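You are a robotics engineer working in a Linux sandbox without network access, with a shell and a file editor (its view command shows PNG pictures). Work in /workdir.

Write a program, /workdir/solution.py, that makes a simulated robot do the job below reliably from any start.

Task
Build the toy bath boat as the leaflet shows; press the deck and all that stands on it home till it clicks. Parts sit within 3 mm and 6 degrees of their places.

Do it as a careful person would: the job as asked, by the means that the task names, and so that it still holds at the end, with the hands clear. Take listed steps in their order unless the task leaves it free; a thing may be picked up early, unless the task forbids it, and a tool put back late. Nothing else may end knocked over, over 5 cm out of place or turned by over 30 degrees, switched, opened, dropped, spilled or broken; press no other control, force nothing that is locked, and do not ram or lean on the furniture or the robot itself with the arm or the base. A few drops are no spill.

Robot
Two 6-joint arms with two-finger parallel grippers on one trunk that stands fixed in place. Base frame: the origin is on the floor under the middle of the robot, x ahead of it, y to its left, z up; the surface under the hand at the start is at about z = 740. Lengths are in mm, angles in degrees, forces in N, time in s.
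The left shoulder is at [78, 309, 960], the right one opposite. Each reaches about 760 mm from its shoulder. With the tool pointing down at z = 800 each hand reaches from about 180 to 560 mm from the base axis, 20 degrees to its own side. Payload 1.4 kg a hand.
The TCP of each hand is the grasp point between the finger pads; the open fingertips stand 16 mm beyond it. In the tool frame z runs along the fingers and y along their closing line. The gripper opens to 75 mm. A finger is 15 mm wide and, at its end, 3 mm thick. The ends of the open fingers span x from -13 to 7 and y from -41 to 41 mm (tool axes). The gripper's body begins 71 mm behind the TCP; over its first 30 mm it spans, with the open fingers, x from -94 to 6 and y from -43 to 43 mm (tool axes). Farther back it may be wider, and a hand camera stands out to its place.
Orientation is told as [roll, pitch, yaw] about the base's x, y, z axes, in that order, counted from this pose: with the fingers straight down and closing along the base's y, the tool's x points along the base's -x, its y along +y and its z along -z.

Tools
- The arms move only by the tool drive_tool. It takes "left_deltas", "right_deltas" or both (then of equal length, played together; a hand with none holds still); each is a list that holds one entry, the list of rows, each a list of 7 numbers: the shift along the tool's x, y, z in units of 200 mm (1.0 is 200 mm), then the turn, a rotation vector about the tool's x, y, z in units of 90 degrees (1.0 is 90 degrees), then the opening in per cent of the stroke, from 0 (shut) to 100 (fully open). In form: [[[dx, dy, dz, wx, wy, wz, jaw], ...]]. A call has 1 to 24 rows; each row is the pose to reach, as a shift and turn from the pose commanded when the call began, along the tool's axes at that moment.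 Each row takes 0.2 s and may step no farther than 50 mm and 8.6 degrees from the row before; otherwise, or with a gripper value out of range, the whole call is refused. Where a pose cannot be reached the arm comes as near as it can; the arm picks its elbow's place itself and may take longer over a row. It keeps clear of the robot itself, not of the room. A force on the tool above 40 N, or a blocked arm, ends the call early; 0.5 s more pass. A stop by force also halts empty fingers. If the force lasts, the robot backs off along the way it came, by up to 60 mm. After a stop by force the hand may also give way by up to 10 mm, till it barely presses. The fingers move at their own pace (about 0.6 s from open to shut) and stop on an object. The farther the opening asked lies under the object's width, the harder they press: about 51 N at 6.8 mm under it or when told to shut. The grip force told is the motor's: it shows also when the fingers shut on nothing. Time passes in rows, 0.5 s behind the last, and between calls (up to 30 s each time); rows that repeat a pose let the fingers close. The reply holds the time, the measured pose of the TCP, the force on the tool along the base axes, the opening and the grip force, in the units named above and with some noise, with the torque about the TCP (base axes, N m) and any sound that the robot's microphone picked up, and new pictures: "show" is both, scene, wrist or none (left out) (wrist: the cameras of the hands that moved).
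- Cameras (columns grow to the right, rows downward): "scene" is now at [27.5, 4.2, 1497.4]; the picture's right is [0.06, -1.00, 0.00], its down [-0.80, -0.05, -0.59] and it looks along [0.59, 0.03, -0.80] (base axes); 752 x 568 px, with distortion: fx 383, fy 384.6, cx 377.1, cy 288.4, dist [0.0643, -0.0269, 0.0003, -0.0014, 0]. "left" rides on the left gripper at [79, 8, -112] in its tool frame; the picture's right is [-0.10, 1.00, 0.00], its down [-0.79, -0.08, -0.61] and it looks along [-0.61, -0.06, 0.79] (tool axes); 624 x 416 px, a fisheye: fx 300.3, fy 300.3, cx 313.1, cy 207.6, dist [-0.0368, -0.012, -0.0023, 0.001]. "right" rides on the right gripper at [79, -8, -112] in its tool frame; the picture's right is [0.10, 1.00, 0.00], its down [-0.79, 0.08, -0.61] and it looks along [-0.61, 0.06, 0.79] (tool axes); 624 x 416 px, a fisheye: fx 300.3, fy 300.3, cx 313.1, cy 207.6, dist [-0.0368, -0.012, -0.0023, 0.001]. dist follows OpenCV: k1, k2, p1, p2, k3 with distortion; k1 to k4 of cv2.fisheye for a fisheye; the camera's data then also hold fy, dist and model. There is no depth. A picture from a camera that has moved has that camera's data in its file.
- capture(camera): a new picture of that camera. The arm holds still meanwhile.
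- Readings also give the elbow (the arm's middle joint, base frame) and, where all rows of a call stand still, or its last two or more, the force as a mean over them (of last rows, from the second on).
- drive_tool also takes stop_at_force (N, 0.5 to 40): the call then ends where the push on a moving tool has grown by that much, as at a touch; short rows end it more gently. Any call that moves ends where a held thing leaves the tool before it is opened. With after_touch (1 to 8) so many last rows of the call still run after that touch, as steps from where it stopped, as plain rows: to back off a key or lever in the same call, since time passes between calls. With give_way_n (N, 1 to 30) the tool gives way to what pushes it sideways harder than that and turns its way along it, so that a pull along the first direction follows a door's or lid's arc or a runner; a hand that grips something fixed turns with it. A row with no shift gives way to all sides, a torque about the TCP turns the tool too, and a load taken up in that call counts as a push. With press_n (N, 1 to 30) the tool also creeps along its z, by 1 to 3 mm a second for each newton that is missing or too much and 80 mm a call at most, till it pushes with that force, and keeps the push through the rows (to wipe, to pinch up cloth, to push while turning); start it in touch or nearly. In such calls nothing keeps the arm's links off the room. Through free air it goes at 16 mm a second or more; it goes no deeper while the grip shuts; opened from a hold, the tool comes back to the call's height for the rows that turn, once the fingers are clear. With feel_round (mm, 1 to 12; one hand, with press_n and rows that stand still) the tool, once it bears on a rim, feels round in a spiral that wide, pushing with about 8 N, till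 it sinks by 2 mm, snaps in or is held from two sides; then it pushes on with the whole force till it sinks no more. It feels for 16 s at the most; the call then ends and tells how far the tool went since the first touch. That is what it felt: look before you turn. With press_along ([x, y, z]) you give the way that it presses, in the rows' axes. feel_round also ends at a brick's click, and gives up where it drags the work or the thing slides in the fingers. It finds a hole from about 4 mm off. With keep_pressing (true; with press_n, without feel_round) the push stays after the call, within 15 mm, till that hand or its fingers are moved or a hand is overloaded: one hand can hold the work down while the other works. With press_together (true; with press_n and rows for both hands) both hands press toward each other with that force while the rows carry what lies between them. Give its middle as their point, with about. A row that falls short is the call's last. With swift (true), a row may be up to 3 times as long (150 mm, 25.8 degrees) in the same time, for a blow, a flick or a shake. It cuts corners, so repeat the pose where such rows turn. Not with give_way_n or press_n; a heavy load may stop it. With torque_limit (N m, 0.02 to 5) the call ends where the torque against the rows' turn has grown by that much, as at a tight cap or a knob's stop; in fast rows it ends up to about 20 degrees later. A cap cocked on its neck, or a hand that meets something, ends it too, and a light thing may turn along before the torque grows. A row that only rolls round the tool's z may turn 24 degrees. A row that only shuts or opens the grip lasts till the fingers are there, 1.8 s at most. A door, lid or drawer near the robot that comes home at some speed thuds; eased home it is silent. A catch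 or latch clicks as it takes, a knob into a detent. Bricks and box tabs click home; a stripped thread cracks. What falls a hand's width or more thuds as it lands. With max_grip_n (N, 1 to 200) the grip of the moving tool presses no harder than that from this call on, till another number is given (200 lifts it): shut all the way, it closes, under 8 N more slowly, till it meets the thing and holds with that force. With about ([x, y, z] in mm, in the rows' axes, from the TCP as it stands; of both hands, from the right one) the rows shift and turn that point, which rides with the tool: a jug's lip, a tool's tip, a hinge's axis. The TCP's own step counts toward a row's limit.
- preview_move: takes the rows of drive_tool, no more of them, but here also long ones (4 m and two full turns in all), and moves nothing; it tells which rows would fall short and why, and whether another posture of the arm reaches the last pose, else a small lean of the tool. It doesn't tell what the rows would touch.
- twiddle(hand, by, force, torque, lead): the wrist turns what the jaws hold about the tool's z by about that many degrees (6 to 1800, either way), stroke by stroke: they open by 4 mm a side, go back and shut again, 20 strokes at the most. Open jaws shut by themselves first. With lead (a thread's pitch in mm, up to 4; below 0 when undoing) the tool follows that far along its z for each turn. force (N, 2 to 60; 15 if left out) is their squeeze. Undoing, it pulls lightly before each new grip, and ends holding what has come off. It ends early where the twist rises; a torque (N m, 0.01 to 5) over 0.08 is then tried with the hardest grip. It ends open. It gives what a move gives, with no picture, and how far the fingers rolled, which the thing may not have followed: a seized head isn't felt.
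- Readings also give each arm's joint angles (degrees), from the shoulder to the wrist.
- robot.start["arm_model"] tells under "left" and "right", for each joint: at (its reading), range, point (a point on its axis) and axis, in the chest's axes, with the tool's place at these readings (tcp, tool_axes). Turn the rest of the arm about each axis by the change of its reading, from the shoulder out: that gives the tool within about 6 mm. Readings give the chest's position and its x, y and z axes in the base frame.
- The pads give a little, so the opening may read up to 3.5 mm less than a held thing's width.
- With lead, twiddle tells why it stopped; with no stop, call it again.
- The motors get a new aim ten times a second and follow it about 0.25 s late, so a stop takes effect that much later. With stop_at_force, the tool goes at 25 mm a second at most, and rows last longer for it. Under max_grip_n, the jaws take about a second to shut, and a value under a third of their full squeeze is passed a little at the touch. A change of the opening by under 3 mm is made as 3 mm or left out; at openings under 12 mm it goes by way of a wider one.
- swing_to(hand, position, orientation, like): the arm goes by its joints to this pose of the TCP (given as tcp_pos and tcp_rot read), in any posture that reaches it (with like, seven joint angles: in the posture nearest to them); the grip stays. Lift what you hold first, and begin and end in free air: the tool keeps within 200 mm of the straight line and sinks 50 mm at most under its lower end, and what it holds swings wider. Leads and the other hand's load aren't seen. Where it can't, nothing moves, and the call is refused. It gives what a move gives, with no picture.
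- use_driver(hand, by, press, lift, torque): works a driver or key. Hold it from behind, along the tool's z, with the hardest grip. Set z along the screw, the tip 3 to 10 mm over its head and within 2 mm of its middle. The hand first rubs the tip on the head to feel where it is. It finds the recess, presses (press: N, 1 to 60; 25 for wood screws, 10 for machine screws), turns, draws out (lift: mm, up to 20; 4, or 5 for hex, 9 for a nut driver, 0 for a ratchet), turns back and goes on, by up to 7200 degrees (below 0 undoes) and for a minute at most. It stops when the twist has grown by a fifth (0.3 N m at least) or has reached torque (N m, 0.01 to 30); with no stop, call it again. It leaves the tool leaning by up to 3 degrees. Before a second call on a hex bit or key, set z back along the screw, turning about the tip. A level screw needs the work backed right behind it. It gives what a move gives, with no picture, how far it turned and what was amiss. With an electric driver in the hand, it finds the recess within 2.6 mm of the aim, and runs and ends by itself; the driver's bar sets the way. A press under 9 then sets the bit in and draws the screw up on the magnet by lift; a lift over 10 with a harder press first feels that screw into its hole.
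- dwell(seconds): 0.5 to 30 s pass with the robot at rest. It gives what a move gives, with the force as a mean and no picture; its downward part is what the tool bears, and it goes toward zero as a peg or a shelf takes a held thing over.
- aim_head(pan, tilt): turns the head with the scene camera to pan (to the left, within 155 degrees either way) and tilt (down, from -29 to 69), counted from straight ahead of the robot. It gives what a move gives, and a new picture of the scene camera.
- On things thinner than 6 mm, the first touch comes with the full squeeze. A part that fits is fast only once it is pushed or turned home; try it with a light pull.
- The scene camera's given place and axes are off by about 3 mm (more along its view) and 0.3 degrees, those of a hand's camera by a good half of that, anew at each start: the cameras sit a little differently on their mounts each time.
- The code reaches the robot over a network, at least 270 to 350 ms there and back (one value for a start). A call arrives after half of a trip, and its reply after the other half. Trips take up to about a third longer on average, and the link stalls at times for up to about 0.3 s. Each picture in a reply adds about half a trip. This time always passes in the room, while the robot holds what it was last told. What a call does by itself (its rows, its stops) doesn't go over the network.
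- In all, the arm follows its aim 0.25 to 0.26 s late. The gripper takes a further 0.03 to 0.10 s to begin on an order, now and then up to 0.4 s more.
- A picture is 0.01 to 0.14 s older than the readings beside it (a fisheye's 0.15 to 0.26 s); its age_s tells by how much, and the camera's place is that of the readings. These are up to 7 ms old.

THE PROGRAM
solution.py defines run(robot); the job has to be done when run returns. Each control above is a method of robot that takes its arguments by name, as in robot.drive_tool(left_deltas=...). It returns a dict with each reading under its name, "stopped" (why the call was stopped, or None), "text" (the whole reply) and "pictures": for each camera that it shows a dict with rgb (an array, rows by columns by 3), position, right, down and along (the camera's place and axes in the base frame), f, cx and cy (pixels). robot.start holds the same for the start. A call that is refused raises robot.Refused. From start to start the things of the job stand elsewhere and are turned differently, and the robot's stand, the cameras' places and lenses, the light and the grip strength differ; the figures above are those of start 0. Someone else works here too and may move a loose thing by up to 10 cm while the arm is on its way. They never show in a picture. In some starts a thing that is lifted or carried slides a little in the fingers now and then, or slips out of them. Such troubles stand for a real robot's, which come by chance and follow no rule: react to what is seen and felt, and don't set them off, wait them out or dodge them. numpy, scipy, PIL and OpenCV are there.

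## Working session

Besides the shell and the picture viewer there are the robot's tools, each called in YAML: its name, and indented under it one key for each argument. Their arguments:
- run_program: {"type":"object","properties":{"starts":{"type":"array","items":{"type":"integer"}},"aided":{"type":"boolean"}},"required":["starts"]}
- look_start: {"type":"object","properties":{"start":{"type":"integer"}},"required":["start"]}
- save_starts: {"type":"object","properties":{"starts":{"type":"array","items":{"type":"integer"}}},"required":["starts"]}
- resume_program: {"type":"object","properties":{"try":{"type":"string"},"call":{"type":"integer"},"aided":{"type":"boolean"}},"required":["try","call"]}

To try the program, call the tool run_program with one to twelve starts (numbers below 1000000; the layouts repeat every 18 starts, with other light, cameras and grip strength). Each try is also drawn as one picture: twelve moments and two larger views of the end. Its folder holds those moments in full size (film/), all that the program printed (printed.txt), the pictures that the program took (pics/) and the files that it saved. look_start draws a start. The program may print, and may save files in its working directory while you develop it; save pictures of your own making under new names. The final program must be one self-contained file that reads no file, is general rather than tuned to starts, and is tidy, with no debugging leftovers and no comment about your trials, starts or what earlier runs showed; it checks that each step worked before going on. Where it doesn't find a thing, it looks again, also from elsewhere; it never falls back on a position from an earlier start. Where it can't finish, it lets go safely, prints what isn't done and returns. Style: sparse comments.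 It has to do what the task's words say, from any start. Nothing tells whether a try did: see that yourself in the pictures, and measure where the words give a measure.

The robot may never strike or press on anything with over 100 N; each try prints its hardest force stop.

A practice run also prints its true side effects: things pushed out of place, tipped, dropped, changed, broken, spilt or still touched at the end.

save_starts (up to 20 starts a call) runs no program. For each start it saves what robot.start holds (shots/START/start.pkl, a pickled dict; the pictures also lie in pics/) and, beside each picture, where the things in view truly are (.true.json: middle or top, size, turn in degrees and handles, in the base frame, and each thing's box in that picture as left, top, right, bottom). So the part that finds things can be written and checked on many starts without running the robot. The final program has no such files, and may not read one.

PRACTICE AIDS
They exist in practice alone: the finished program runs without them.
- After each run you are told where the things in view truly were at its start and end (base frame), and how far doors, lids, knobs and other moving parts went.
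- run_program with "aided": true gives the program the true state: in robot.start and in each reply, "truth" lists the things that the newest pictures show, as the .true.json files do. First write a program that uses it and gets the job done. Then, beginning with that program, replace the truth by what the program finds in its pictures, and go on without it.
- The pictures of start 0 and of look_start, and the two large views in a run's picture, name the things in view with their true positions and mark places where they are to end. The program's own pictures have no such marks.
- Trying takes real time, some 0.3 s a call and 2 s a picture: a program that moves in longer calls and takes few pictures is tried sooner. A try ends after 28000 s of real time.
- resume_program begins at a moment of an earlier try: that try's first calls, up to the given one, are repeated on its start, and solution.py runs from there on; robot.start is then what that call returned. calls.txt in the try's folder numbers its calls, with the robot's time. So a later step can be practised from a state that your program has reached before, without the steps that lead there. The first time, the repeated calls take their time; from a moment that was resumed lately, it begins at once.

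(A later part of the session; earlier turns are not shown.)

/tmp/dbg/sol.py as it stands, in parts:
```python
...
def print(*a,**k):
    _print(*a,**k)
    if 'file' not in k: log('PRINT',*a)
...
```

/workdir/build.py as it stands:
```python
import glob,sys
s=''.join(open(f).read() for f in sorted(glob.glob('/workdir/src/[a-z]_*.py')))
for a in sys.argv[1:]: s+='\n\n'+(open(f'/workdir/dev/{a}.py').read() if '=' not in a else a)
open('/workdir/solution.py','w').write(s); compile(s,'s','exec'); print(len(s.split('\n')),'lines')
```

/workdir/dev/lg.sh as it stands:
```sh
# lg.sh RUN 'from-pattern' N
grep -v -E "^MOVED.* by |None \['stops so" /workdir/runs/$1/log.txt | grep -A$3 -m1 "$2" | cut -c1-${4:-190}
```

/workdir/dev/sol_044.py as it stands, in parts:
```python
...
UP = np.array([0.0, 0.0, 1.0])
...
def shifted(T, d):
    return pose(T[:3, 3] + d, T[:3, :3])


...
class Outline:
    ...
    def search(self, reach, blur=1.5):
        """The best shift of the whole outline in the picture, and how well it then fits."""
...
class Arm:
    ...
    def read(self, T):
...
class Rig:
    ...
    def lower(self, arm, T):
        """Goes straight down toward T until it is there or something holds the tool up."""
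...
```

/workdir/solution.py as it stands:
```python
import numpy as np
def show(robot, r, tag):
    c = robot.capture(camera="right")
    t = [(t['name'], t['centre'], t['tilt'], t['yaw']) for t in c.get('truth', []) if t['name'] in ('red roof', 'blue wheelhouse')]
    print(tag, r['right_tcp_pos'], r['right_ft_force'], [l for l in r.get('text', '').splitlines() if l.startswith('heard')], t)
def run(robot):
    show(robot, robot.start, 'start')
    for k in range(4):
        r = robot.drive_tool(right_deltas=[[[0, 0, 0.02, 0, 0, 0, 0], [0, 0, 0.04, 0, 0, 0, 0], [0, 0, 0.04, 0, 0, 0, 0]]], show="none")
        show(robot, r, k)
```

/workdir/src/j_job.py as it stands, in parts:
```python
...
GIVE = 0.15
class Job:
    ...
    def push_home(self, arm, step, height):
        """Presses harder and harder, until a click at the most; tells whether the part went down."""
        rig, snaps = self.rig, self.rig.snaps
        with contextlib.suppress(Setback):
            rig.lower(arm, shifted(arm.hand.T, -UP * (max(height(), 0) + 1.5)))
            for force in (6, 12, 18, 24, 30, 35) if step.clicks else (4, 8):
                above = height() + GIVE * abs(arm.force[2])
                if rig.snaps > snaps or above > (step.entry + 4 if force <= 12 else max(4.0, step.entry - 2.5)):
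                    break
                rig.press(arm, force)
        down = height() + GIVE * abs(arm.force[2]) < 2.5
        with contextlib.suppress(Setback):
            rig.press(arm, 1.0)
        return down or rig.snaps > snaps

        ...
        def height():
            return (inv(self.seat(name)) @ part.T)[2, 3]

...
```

```bash
cd /workdir && cp dev/sol_044.py solution.py && cat > dev/t61.py <<'E'
import glob,re,collections,numpy as np
ENTRY={'deck':8,'port bollard':6.6,'starboard bollard':6.6,'cabin':8,'aft stack':8,'fore stack':8,'wheelhouse':7.7,'roof':6.1,'beacon':8.2,'mast':10.6,'pennant':9.6}
T=[]
for f in sorted(glob.glob('/workdir/runs/0[1-9]*/log.txt')):
    run=f.split('/')[-2]
    if int(run[:3])<16: continue
    name=None; cur=None
    for l in open(f):
        if l.startswith('FIT'): name=l[4:].strip()
        elif l.startswith(('DONE','PRINT','PICK')): name=None; cur=None
        elif name in ENTRY and l.startswith(('  lower','  press')) and 'at[' in l:
            F=np.array(re.search(r'F\[(.*?)\]',l).group(1).split(),float); at=np.array(re.search(r'at\[(.*?)\]',l).group(1).split(),float)
            if l.startswith('  lower'): cur=dict(run=run,name=name,s=[],snap=False); T.append(cur); cur['s'].append((0,abs(F[2]),at[2]))
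            elif cur is not None:
                force=float(l.split()[2])
                if force>1 and not cur['snap']: cur['s'].append((force,abs(F[2]),at[2]))
                if force==1: cur['end']=at[2]
        elif cur is not None and 'snap' in l and not cur['snap']: cur['snap']=True
T=[t for t in T if len(t['s'])>1 or t['snap']]
for name in ENTRY:
    lim=max(4,ENTRY[name]-2.5); old=[];new=[];forces=[]
    for t in T:
        if t['name']==name and t['snap']:
            a=[h+.15*F for f,F,h in t['s']]; forces.append(t['s'][-1][0])
            if len(a)>2: old.append(max(a[2:])); new.append(min(a[:3]))
    if old: print(f'{name:18} lim {lim:.1f} n {len(forces)} beyond12 {len(old)} old top',np.sort(old)[-4:].round(1),'new top',np.sort(new)[-4:].round(1),'last force before the click',sorted(collections.Counter(forces).items()))
print()
for t in T:
    if not t['snap']: print(t['run'],t['name'],[f'{h+.15*F:.1f}' for f,F,h in t['s']],'end',t.get('end'))
E
python dev/t61.py | cut -c1-230
```

```text
deck               lim 5.5 n 55 beyond12 52 old top [3.6 3.6 3.8 4. ] new top [3.3 3.4 3.5 3.5] last force before the click [(6.0, 3), (12.0, 13), (18.0, 32), (24.0, 7)]
port bollard       lim 4.1 n 53 beyond12 13 old top [1.6 1.9 1.9 1.9] new top [1.6 1.8 1.8 1.9] last force before the click [(0, 10), (6.0, 30), (12.0, 13)]
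starboard bollard  lim 4.1 n 45 beyond12 15 old top [1.6 2.3 2.4 2.4] new top [1.6 1.9 2.3 2.4] last force before the click [(0, 3), (6.0, 27), (12.0, 14), (18.0, 1)]
cabin              lim 5.5 n 48 beyond12 48 old top [2.6 2.7 4.3 4.4] new top [2.3 2.4 3.  3.1] last force before the click [(12.0, 18), (18.0, 22), (24.0, 8)]
aft stack          lim 5.5 n 48 beyond12 43 old top [0.7 0.7 0.9 2.5] new top [0.5 0.7 0.7 1.4] last force before the click [(0, 2), (6.0, 3), (12.0, 27), (18.0, 10), (24.0, 6)]
fore stack         lim 5.5 n 47 beyond12 40 old top [0.7 0.8 0.8 1.4] new top [0.4 0.4 0.4 0.5] last force before the click [(0, 2), (6.0, 5), (12.0, 14), (18.0, 17), (24.0, 9)]
wheelhouse         lim 5.2 n 47 beyond12 40 old top [1.3 1.3 1.4 2.1] new top [1.  1.1 1.1 1.2] last force before the click [(0, 3), (6.0, 4), (12.0, 11), (18.0, 23), (24.0, 6)]
roof               lim 4.0 n 47 beyond12 44 old top [3.  3.2 3.7 4.1] new top [2.3 2.5 3.2 3.7] last force before the click [(6.0, 3), (12.0, 20), (18.0, 17), (24.0, 6), (35.0, 1)]
beacon             lim 5.7 n 44 beyond12 15 old top [0.6 0.7 1.2 1.9] new top [0.4 0.7 1.1 1.6] last force before the click [(0, 6), (6.0, 23), (12.0, 14), (35.0, 1)]
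mast               lim 8.1 n 47 beyond12 46 old top [2.9 2.9 3.1 3.7] new top [2.  2.  2.4 2.7] last force before the click [(6.0, 1), (12.0, 11), (18.0, 23), (24.0, 11), (30.0, 1)]
pennant            lim 7.1 n 38 beyond12 5 old top [1.4 1.6 2.1 2.2] new top [1.4 1.5 1.9 2. ] last force before the click [(6.0, 33), (12.0, 5)]

016_start0 deck ['15.2', '15.3', '14.0'] end 15.0
018_start12 deck ['8.5', '8.4', '7.9'] end 8.2
018_start5 cabin ['9.5', '9.5', '9.7'] end 9.0
018_start6 roof ['4.3', '3.9', '3.8', '3.5', '2.1', '-1.2', '-2.5'] end 3.2
020_start44 starboard bollard ['9.0', '8.9', '9.1'] end 8.2
022_start55 fore stack ['6.5', '6.3', '6.9'] end 6.0
022_start63 wheelhouse ['7.7', '7.4', '8.0'] end 7.4
022_start69 cabin ['7.7', '7.5', '7.6'] end 7.4
031_start214 deck ['13.4', '11.4'] end 9.0
031_start222 deck ['13.4', '8.8'] end 12.0
031_start222 port bollard ['0.6', '-0.9'] end -0.5
032_start214 deck ['13.7', '9.8'] end 5.2
042_start13 port bollard ['-0.9', '-0.9', '-1.3', '-1.6', '-2.0', '-2.9', '-6.8'] end -1.8
042_start13 port bollard ['-1.9', '-2.3', '-2.3', '-2.6', '-2.9', '-4.1', '-7.8'] end -2.9
042_start13 port bollard ['-1.8', '-1.9', '-2.0', '-2.1', '-2.6', '-3.8', '-7.6'] end -2.8
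042_start13 port bollard ['-3.2', '-3.4', '-3.6', '-3.5', '-3.9', '-5.1', '-9.0'] end -4.0
042_start13 port bollard ['-4.1', '-4.2', '-4.5', '-4.3', '-4.8', '-5.8', '-9.6'] end -4.7
042_start13 beacon ['-1.8', '-2.0', '-2.6', '-2.4', '-3.2', '-5.4', '-7.9'] end -2.8
042_start13 beacon ['-2.6', '-3.0', '-3.2', '-3.4', '-3.5', '-7.1', '-8.4'] end -3.6
042_start13 beacon ['-1.2', '-1.6', '-2.0', '-2.1', '-3.4', '-5.2', '-7.4'] end -2.8
042_start13 beacon ['-2.7', '-2.9', '-3.1', '-2.9', '-3.6', '-6.7'] end -3.8
042_start13 beacon ['-2.9', '-3.6', '-3.9', '-3.9', '-5.7', '-9.2'] end -3.5
042_start13 mast ['-0.3', '-0.4', '-0.6', '-0.6', '-0.8', '-2.2', '-5.1'] end -1.4
042_start13 mast ['-1.4', '-2.0', '-2.0', '-1.7', '-2.2', '-5.0', '-6.3'] end -2.3
042_start13 mast ['-12.3', '-12.3', '-11.9', '-11.9', '-12.0', '-16.0'] end -20.8
042_start13 mast ['-21.3', '-21.1', '-21.1', '-21.0', '-21.9'] end -26.4
042_start16 port bollard ['-0.5', '-0.6', '-0.5', '-0.4', '-1.0', '-2.5'] end -9.6
042_start16 port bollard ['-8.0', '-8.0', '-7.9', '-8.0', '-8.8', '-12.3'] end -17.0
042_start16 port bollard ['-8.3', '-8.6', '-8.2', '-8.3', '-8.4', '-10.5'] end -14.6
042_start16 beacon ['-1.6', '-1.7', '-1.9', '-2.3', '-2.6', '-6.3', '-7.7'] end -2.5
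042_start16 beacon ['-2.3', '-3.1', '-3.5', '-3.9', '-4.3', '-7.8', '-9.4'] end -3.7
042_start16 beacon ['-3.9', '-4.3', '-4.3', '-4.5', '-5.4', '-8.0', '-10.5'] end -4.9
042_start16 beacon ['-4.0', '-4.5', '-4.6', '-5.0', '-5.3', '-8.7'] end -5.0
042_start16 beacon ['-4.4', '-4.3', '-4.8', '-5.3', '-6.6', '-10.2'] end -3.2
042_start16 beacon ['-2.5', '-3.1', '-3.7', '-4.1', '-5.1', '-9.6'] end -2.5
042_start16 mast ['-1.6', '-1.3', '-1.0', '-0.9', '-0.9', '-3.7', '-5.0'] end -2.0
042_start16 mast ['-2.4', '-2.2', '-2.4', '-2.4', '-3.1', '-4.3', '-6.3'] end -3.5
042_start16 mast ['-1.3', '-1.2', '-1.2', '-1.0', '-1.4', '-3.4', '-5.1'] end -2.5
042_start16 mast ['-2.6', '-3.0', '-2.6', '-2.7', '-2.4', '-4.6', '-6.5'] end -3.6
042_start16 mast ['-4.0', '-3.8', '-3.7', '-3.5', '-3.8', '-5.1', '-7.4'] end -4.4
042_start5 port bollard ['-1.0', '-0.8', '-0.6', '-0.3', '-0.6', '-1.2', '-4.6'] end -1.7
042_start5 port bollard ['-1.8', '-1.6', '-1.2', '-1.1', '-0.9', '-2.1', '-5.4'] end -2.4
042_start5 port bollard ['-1.1', '-1.1', '-1.0', '-0.7', '-0.4', '-1.6', '-4.5'] end -1.8
042_start5 port bollard ['-1.7', '-1.7', '-1.3', '-1.0', '-1.0', '-2.0'] end -2.5
042_start5 port bollard ['-2.0', '-2.2', '-1.9', '-1.7', '-1.3', '-6.0'] end -3.3
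042_start5 beacon ['-1.8', '-2.2', '-2.2', '-1.9', '-2.1', '-5.6', '-6.9'] end -2.9
042_start5 beacon ['-3.2', '-3.4', '-2.9', '-3.0', '-3.0', '-5.3', '-7.8'] end -4.0
042_start90003 port bollard ['-0.5', '-0.4', '-0.3', '-0.0', '0.2', '-1.1', '-4.0'] end -1.0
042_start90003 port bollard ['-0.5', '-0.4', '-0.3', '-0.4', '-0.0', '-0.6', '-4.3'] end -1.3
042_start90003 port bollard ['-0.1', '0.0', '0.1', '0.6', '0.8', '-0.7', '-3.6'] end -0.7
042_start90003 port bollard ['-0.8', '-0.6', '-0.6', '-0.5', '-0.1', '-1.0', '-4.2'] end -1.5
042_start90003 port bollard ['-1.7', '-1.9', '-1.3', '-1.3', '-0.6', '-2.5', '-5.3'] end -2.5
042_start90003 beacon ['-1.8', '-2.3', '-2.1', '-2.1', '-2.1', '-5.0', '-7.3'] end -2.8
042_start90003 beacon ['-3.0', '-3.1', '-3.3', '-3.1', '-4.0', '-5.4', '-8.2'] end -3.8
042_start90003 beacon ['-2.3', '-3.1', '-2.7', '-2.9', '-2.9', '-4.6', '-7.9'] end 64.3
042_start90003 mast ['0.1', '0.2', '0.3', '0.1', '0.3', '-1.4', '-4.6'] end -0.7
042_start90003 mast ['-0.5', '-0.8', '-1.0', '-0.6', '-0.7', '-2.1', '-5.4'] end -1.1
042_start90003 mast ['-0.4', '-0.7', '-0.4', '-0.6', '-0.7', '-2.1'] end -10.2
042_start90003 mast ['-10.4', '-10.8', '-10.7', '-10.6', '-10.6', '-14.8'] end -19.7
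042_start90003 mast ['-20.0', '-20.3', '-20.1', '-20.2', '-20.0'] end -25.7
042_start90003 pennant ['10.3', '10.7', '10.3'] end 10.5
042_start90003 pennant ['10.1', '10.4', '10.3'] end 10.2
042_start90003 pennant ['10.7', '10.4', '10.4'] end 10.0
042_start90003 pennant ['10.3', '9.8', '10.2'] end 10.0
042_start90003 pennant ['10.4', '10.1', '10.3'] end 10.3
042_start90003 pennant ['10.5', '10.4', '10.4'] end 10.1
043_start10 port bollard ['-1.0', '-1.0', '-1.0', '-0.7', '-0.4', '-1.3', '-4.9'] end -2.4
043_start10 port bollard ['-2.2', '-2.3', '-1.9', '-1.6', '-1.2', '-2.4', '-5.8'] end -2.6
043_start10 beacon ['-0.8', '-1.6', '-1.7', '-1.7', '-1.7', '-3.9', '-6.9'] end -2.0
043_start10 beacon ['-2.6', '-2.5', '-2.4', '-2.6', '-2.8', '-4.3', '-7.7'] end -3.1
043_start10 mast ['-0.3', '-0.9', '-0.6', '-0.7', '-0.7', '-2.6', '-5.1'] end -1.3
043_start10 mast ['-1.2', '-1.4', '-1.5', '-1.6', '-1.1', '-2.8', '-5.9'] end -2.3
043_start16 port bollard ['0.1', '-0.4', '-0.1', '-0.1', '0.2', '-1.7', '-4.6'] end -0.7
043_start16 port bollard ['-0.6', '-0.5', '-0.6', '-0.4', '-0.5', '-2.1', '-4.8'] end -1.2
043_start16 roof ['5.2', '5.4', '4.8'] end 5.0
043_start16 beacon ['-2.1', '-2.3', '-2.0', '-2.6', '-2.9', '-6.8', '-8.1'] end -2.5
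043_start16 beacon ['-2.8', '-3.5', '-3.3', '-3.2', '-4.0', '-7.3', '-9.2'] end -4.0
043_start16 mast ['-0.8', '-1.0', '-0.8', '-0.8', '-0.8', '-3.8', '-5.4'] end -1.9
043_start16 mast ['-2.4', '-2.5', '-2.2', '-2.3', '-2.3', '-5.5', '-6.6'] end -3.1
043_start5 port bollard ['-1.0', '-1.4', '-0.7', '-0.4', '-0.2', '-1.6', '-4.5'] end -1.5
043_start5 port bollard ['-1.7', '-1.5', '-1.3', '-0.8', '-0.3', '-1.6', '-5.2'] end -2.3
043_start5 beacon ['-1.6', '-1.6', '-1.6', '-1.3', '-1.6', '-3.6', '-6.1'] end -2.3
043_start5 beacon ['-2.1', '-2.5', '-2.3', '-2.4', '-2.3', '-5.2', '-7.3'] end -3.2
043_start5 mast ['11.8', '11.4', '12.0'] end 11.4
043_start5 mast ['-1.2', '-1.4', '-1.3', '-1.1', '-0.8', '-3.0', '-4.8'] end -2.2
043_start5 mast ['-2.3', '-2.2', '-2.1', '-1.8', '-1.8', '-4.2', '-5.9'] end -2.9
043_start90003 port bollard ['-0.5', '-0.7', '-0.9', '-0.4', '0.0', '-1.7', '-4.4'] end -1.7
043_start90003 port bollard ['-1.7', '-1.7', '-1.9', '-1.3', '-1.1', '-2.4', '-5.7'] end -2.4
043_start90003 beacon ['7.0', '6.6', '6.8'] end 6.3
043_start90003 beacon ['-1.9', '-2.2', '-2.4', '-2.0', '-2.4', '-4.2', '-7.5'] end -2.9
043_start90003 mast ['-0.5', '-0.7', '-0.5', '-0.3', '0.4', '-1.1', '-4.0'] end -1.2
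043_start90003 mast ['-0.7', '-1.0', '-1.1', '-0.6', '-0.3', '-2.0', '-4.2'] end -1.7
046_start317 roof ['6.6', '6.3', '7.0'] end 5.5
046_start317 pennant ['11.0', '10.4', '11.4'] end 10.4
```

```bash
cd /workdir && sh dev/lg.sh 046_start317 "PICK pennant.*up\[ *-\?0\. *-\?0\. *1\.\]" 200 215 | grep -A22 "FIT pennant"; echo; sh dev/lg.sh 042_start90003 "FIT pennant" 75 215 | grep -v "settle\|press"
```

```text
FIT pennant
  look 1103 hand hull=0.6 boll=0.5 whee=0.0 penn*=0.7  held [-1.   0.   0.1  0.1 -0.4  0.2] sd[0.3 0.2 0.4 0.4 0.5 0.5] true-est [ 1.3  0.2 -1.7] tilt 1 yaw 179.0/179
  settle 1107 miss 0.8
  look 1108 hand hull=0.6 boll=0.5 penn*=0.6  held [-1.   0.   0.1  0.2 -0.5  0.2] sd[0.3 0.2 0.4 0.4 0.5 0.4] true-est [ 0.6 -0.2 -0.9] tilt 1 yaw 180.0/179
  settle 1114 miss 0.4
  lower 1120 left 11.5 F[-0.6 -1.5  5.3] lead[ -3.1  -2.2 -10.7] at[-0.4 -2.  10.2 -0.8  0.5  0.1]
  press 1121 6 F[-1.3 -1.2  4.3] lead[  2.2  -0.9 -13.3] at[-1.8 -1.7  9.8 -0.7  0.7 -0.1]
  press 1122 12 F[-2.4 -1.9 10.5] lead[  5.6  -2.7 -27.3] at[-2.7 -1.8  9.8 -0.6  0.7 -0.1]
  press 1123 1.0 F[-1.5 -1.9  1.2] lead[ 1.6 -0.1 -3. ] at[-1.6 -1.7 10.4 -0.7  0.4 -0.1]
  look 1126 hand hull=0.6 penn*=0.8  held [-1.  -0.   0.1  0.3 -0.5  0.2] sd[0.3 0.1 0.4 0.4 0.5 0.4] true-est [ 1.3  0.3 -1.3] tilt 1 yaw 179.0/179
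  settle 1129 miss 1.1
  look 1130 hand hull=0.6 penn*=0.6  held [-1.  -0.   0.1  0.4 -0.5  0.3] sd[0.3 0.1 0.4 0.4 0.4 0.3] true-est [ 0.6 -0.2 -1.3] tilt 1 yaw 179.0/179
  settle 1133 miss 0.3
  lower 1142 left 2.5 F[2.4 2.2 5.6] lead[ 0.  -0.1 -9.1] at[ 0.3 -0.3  1.1 -0.2  0.1  0.1]
  press 1143 6 F[ 0.1 -0.1  6.4] lead[  3.2  -0.9 -13.4] at[-0.2 -0.3  1.  -0.2  0.3  0.1]
   !! call 1144 None ['heard: snap']
  press 1144 12 F[ 0.6  0.3 12.3] lead[  6.   -2.  -25.8] at[-1.   0.  -0.3  0.1  0.5 -0.1]
  press 1145 1.0 F[-1.  -0.1  1.7] lead[ 0.6  0.2 -3. ] at[-0.9  0.4  0.3  0.1  0.2 -0.1]
  look 1148 hand hull=0.6 
DONE pennant support 0.8171943723471872  true-est [ 0.7  0.8 -0.6] tilt 0 yaw 179.0/-180 hull  true-est [-0.1  0.6 -0.7] tilt 0 yaw 179.0/179
PRINT The boat is built.
cpu 155.839720439

FIT pennant
  look 1523 hand hull=0.5 penn*=0.8  held [-0.7 -0.  -1.3  0.2 -0.4  0.7] sd[0.3 0.1 0.4 0.4 0.5 0.3] true-est [-1.1 -4.2 -0.5] tilt 0 yaw -174.0/-174
  look 1527 hand hull=0.6 penn*=0.8  held [-0.7 -0.  -1.4  0.2 -0.4  0.7] sd[0.3 0.1 0.4 0.4 0.5 0.3] true-est [-1.2 -4.7 -0.8] tilt 0 yaw -173.0/-173
  lower 1536 left 11.7 F[-1.2 -3.9  4.2] lead[-0.3  0.9 -9.8] at[ 0.4 -0.2  9.7 -0.   0.1  0.1]
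WITHDRAW pennant 1540 True 30.3 0.562643954804835  true-est [-2.6 -5.3  0.2] tilt 0 yaw -171.0/-171
  look 1542 hand hull=0.6 penn*=0.8  held [-0.7 -0.1 -1.4  0.3 -0.4  0.8] sd[0.3 0.1 0.4 0.4 0.4 0.3] true-est [-1.7 -4.5 -0.5] tilt 0 yaw -173.0/-173
  look 1546 hand hull=0.6 penn*=0.8  held [-0.7 -0.1 -1.4  0.4 -0.5  0.8] sd[0.3 0.1 0.4 0.4 0.4 0.2] true-est [-2.  -4.6 -1. ] tilt 0 yaw -173.0/-173
  lower 1555 left 11.4 F[-2.7 -3.3  3.9] lead[-0.4 -1.8 -9. ] at[ 0.4 -1.5  9.5 -0.4  0.2  0.1]
WITHDRAW pennant 1559 True 30.3 0.6243766014372971  true-est [-3.1 -5.2  0.2] tilt 0 yaw -171.0/-171
  look 1561 hand hull=0.5 penn*=0.8  held [-0.7 -0.1 -1.4  0.4 -0.4  0.9] sd[0.3 0.1 0.4 0.3 0.4 0.2] true-est [-2.1 -3.8 -1.3] tilt 0 yaw -173.0/-173
  look 1565 hand hull=0.6 penn*=0.8  held [-0.7 -0.1 -1.4  0.5 -0.4  0.9] sd[0.2 0.1 0.4 0.3 0.4 0.2] true-est [-1.4 -3.8 -0.9] tilt 0 yaw -173.0/-173
  lower 1572 left 11.7 F[1.9 2.7 5.9] lead[-0.4 -0.5 -9.4] at[-0.2  0.5  9.8 -0.2  0.1 -0.1]
WITHDRAW pennant 1576 True 28.9 0.6296009873087697  true-est [-3.1 -4.7  0.2] tilt 0 yaw -171.0/-171
  look 1578 hand hull=0.6 penn*=0.8  held [-0.7 -0.1 -1.4  0.5 -0.4  0.9] sd[0.2 0.1 0.4 0.3 0.4 0.2] true-est [-0.8 -4.5 -0.9] tilt 1 yaw -173.0/-173
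  look 1582 hand hull=0.7 penn*=0.8  held [-0.7 -0.1 -1.4  0.6 -0.5  1. ] sd[0.2 0.1 0.3 0.3 0.4 0.2] true-est [-0.9 -4.6 -1.4] tilt 1 yaw -172.0/-172
  lower 1592 left 11.4 F[2.  1.7 5.6] lead[ -1.9  -1.2 -10.4] at[-0.7 -1.9  9.5 -0.4  0.4  0. ]
WITHDRAW pennant 1596 True 28.6 0.6946561224935067  true-est [-2.4 -5.3  0.1] tilt 0 yaw -171.0/-171
  look 1598 hand hull=0.6 penn*=0.9  held [-0.7 -0.1 -1.5  0.6 -0.5  1. ] sd[0.2 0.1 0.3 0.3 0.4 0.2] true-est [-1.5 -4.2 -1.5] tilt 1 yaw -172.0/-172
  look 1602 hand hull=0.7 penn*=0.9  held [-0.7 -0.1 -1.5  0.7 -0.5  1. ] sd[0.2 0.1 0.3 0.3 0.3 0.2] true-est [-1.8 -3.7 -0.4] tilt 1 yaw -172.0/-172
  lower 1611 left 11.8 F[ 1.4 -0.3  3.8] lead[ -0.7  -1.2 -10.4] at[ 1.7 -0.4  9.8 -0.3  0.3 -0.1]
WITHDRAW pennant 1615 True 32.4 0.6714684649431041  true-est [-3.2 -4.6  0.1] tilt 0 yaw -171.0/-171
  look 1617 hand hull=0.6 penn*=0.8  held [-0.7 -0.1 -1.5  0.7 -0.4  1. ] sd[0.2 0.1 0.3 0.3 0.3 0.2] true-est [-1.4 -4.4 -1.3] tilt 0 yaw -173.0/-173
  look 1622 hand hull=0.7 penn*=0.8  held [-0.6 -0.1 -1.5  0.7 -0.4  1.1] sd[0.2 0.1 0.3 0.3 0.3 0.2] true-est [-1.9 -4.  -0.8] tilt 0 yaw -172.0/-173
  lower 1630 left 11.5 F[1.7 2.1 6.9] lead[  0.9   0.5 -10.4] at[-1.  -0.3  9.5 -0.1  0.  -0.1]
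WITHDRAW pennant 1634 True 30.8 0.6737387329286121  true-est [-2.8 -4.7  0.2] tilt 0 yaw -171.0/-171
PRINT Setback: the pennant does not go home
  look 1637 hand hull=0.9 penn*=0.9  held [-0.7 -0.1 -1.5  0.8 -0.5  1. ] sd[0.2 0.1 0.3 0.3 0.3 0.2] true-est [-2.9 -3.4  0.3] tilt 1 yaw -142.0/-143
  lower 1645 left 1.2 F[-1.3  0.2  5.2] lead[-2.2 -1.7 -9.9] at[ -98.2  167.7 -128.1   -0.5    0.    29.9]
  look 1648 hand hull=0.9 
STEP pennant call 1650 t 2722.8
  look 1651 scene hull=0.8 boll=0.2 boll=0.1 stac=0.5 
INSPECT pennant call 1651 [ 389.7 -119.9  750.5]
  look 1654 hand hull=1.0 
  rivals pennant ['0.90/1.00/0', '0.75/4.49/180']
  found 1654 pennant [ 390.  -119.8  750.5] up [-0. -0.  1.] support 0.99  true-est [-3.  -3.2 -0.5] tilt 0 yaw -142.0/-142
PICK pennant call 1654 t=2730.9 right at[ 390.  -119.8  750.5] z-axis[ 0.  0. -1.] q[29. 44. 97. 40. 90. -8.] hold(0, 0, 14) pad(0.0, 0.0, 5.5) open 24.0 -> [256.9  19.  866.3] up[-0.  0.  1.] q[54. 32. 85. 63. 90. 
  look 1656 hand hull=1.0 
  look 1659 hand hull=0.9 
  look 1665 hand hull=0.9 mast=0.5 penn*=0.7  held [ 0.7 -0.   0.1 -0.  -0.2  0.7] sd[0.3 0.2 0.4 0.4 0.5 0.4] true-est [-3.4 -3.3  0.7] tilt 0 yaw -143.0/-143
  width 11.8
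FIT pennant
  look 1669 hand hull=0.6 penn*=0.9  held [ 0.7 -0.1  0.1  0.1 -0.1  0.8] sd[0.3 0.1 0.4 0.4 0.5 0.3] true-est [-1.4 -4.  -0.7] tilt 0 yaw -171.0/-171
```

```bash
cd /workdir && python - <<'E'
f='src/j_job.py'; s=open(f).read()
old='''        rig, snaps = self.rig, self.rig.snaps
        with contextlib.suppress(Setback):
            rig.lower(arm, shifted(arm.hand.T, -UP * (max(height(), 0) + 1.5)))
            for force in (6, 12, 18, 24, 30, 35) if step.clicks else (4, 8):
                above = height() + GIVE * abs(arm.force[2])
                if rig.snaps > snaps or above > (step.entry + 4 if force <= 12 else max(4.0, step.entry - 2.5)):
                    break
'''
new='''        rig, snaps, lowest = self.rig, self.rig.snaps, np.inf
        with contextlib.suppress(Setback):
            rig.lower(arm, shifted(arm.hand.T, -UP * (max(height(), 0) + 1.5)))
            for force in (6, 12, 18, 24, 30, 35) if step.clicks else (4, 8):
                lowest = min(lowest, height() + GIVE * abs(arm.force[2]))
                if rig.snaps > snaps or lowest > (step.entry + 4 if force <= 12 else max(5.0, step.entry - 2.5)):
                    break
'''
assert s.count(old)==1
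open(f,'w').write(s.replace(old,new))
E
python build.py && cp solution.py dev/sol_048.py && diff dev/sol_044.py solution.py
```

```text
2162 lines
1996c1996
<         rig, snaps = self.rig, self.rig.snaps
---
>         rig, snaps, lowest = self.rig, self.rig.snaps, np.inf
2000,2001c2000,2001
<                 above = height() + GIVE * abs(arm.force[2])
<                 if rig.snaps > snaps or above > (step.entry + 4 if force <= 12 else max(4.0, step.entry - 2.5)):
---
>                 lowest = min(lowest, height() + GIVE * abs(arm.force[2]))
>                 if rig.snaps > snaps or lowest > (step.entry + 4 if force <= 12 else max(5.0, step.entry - 2.5)):
```

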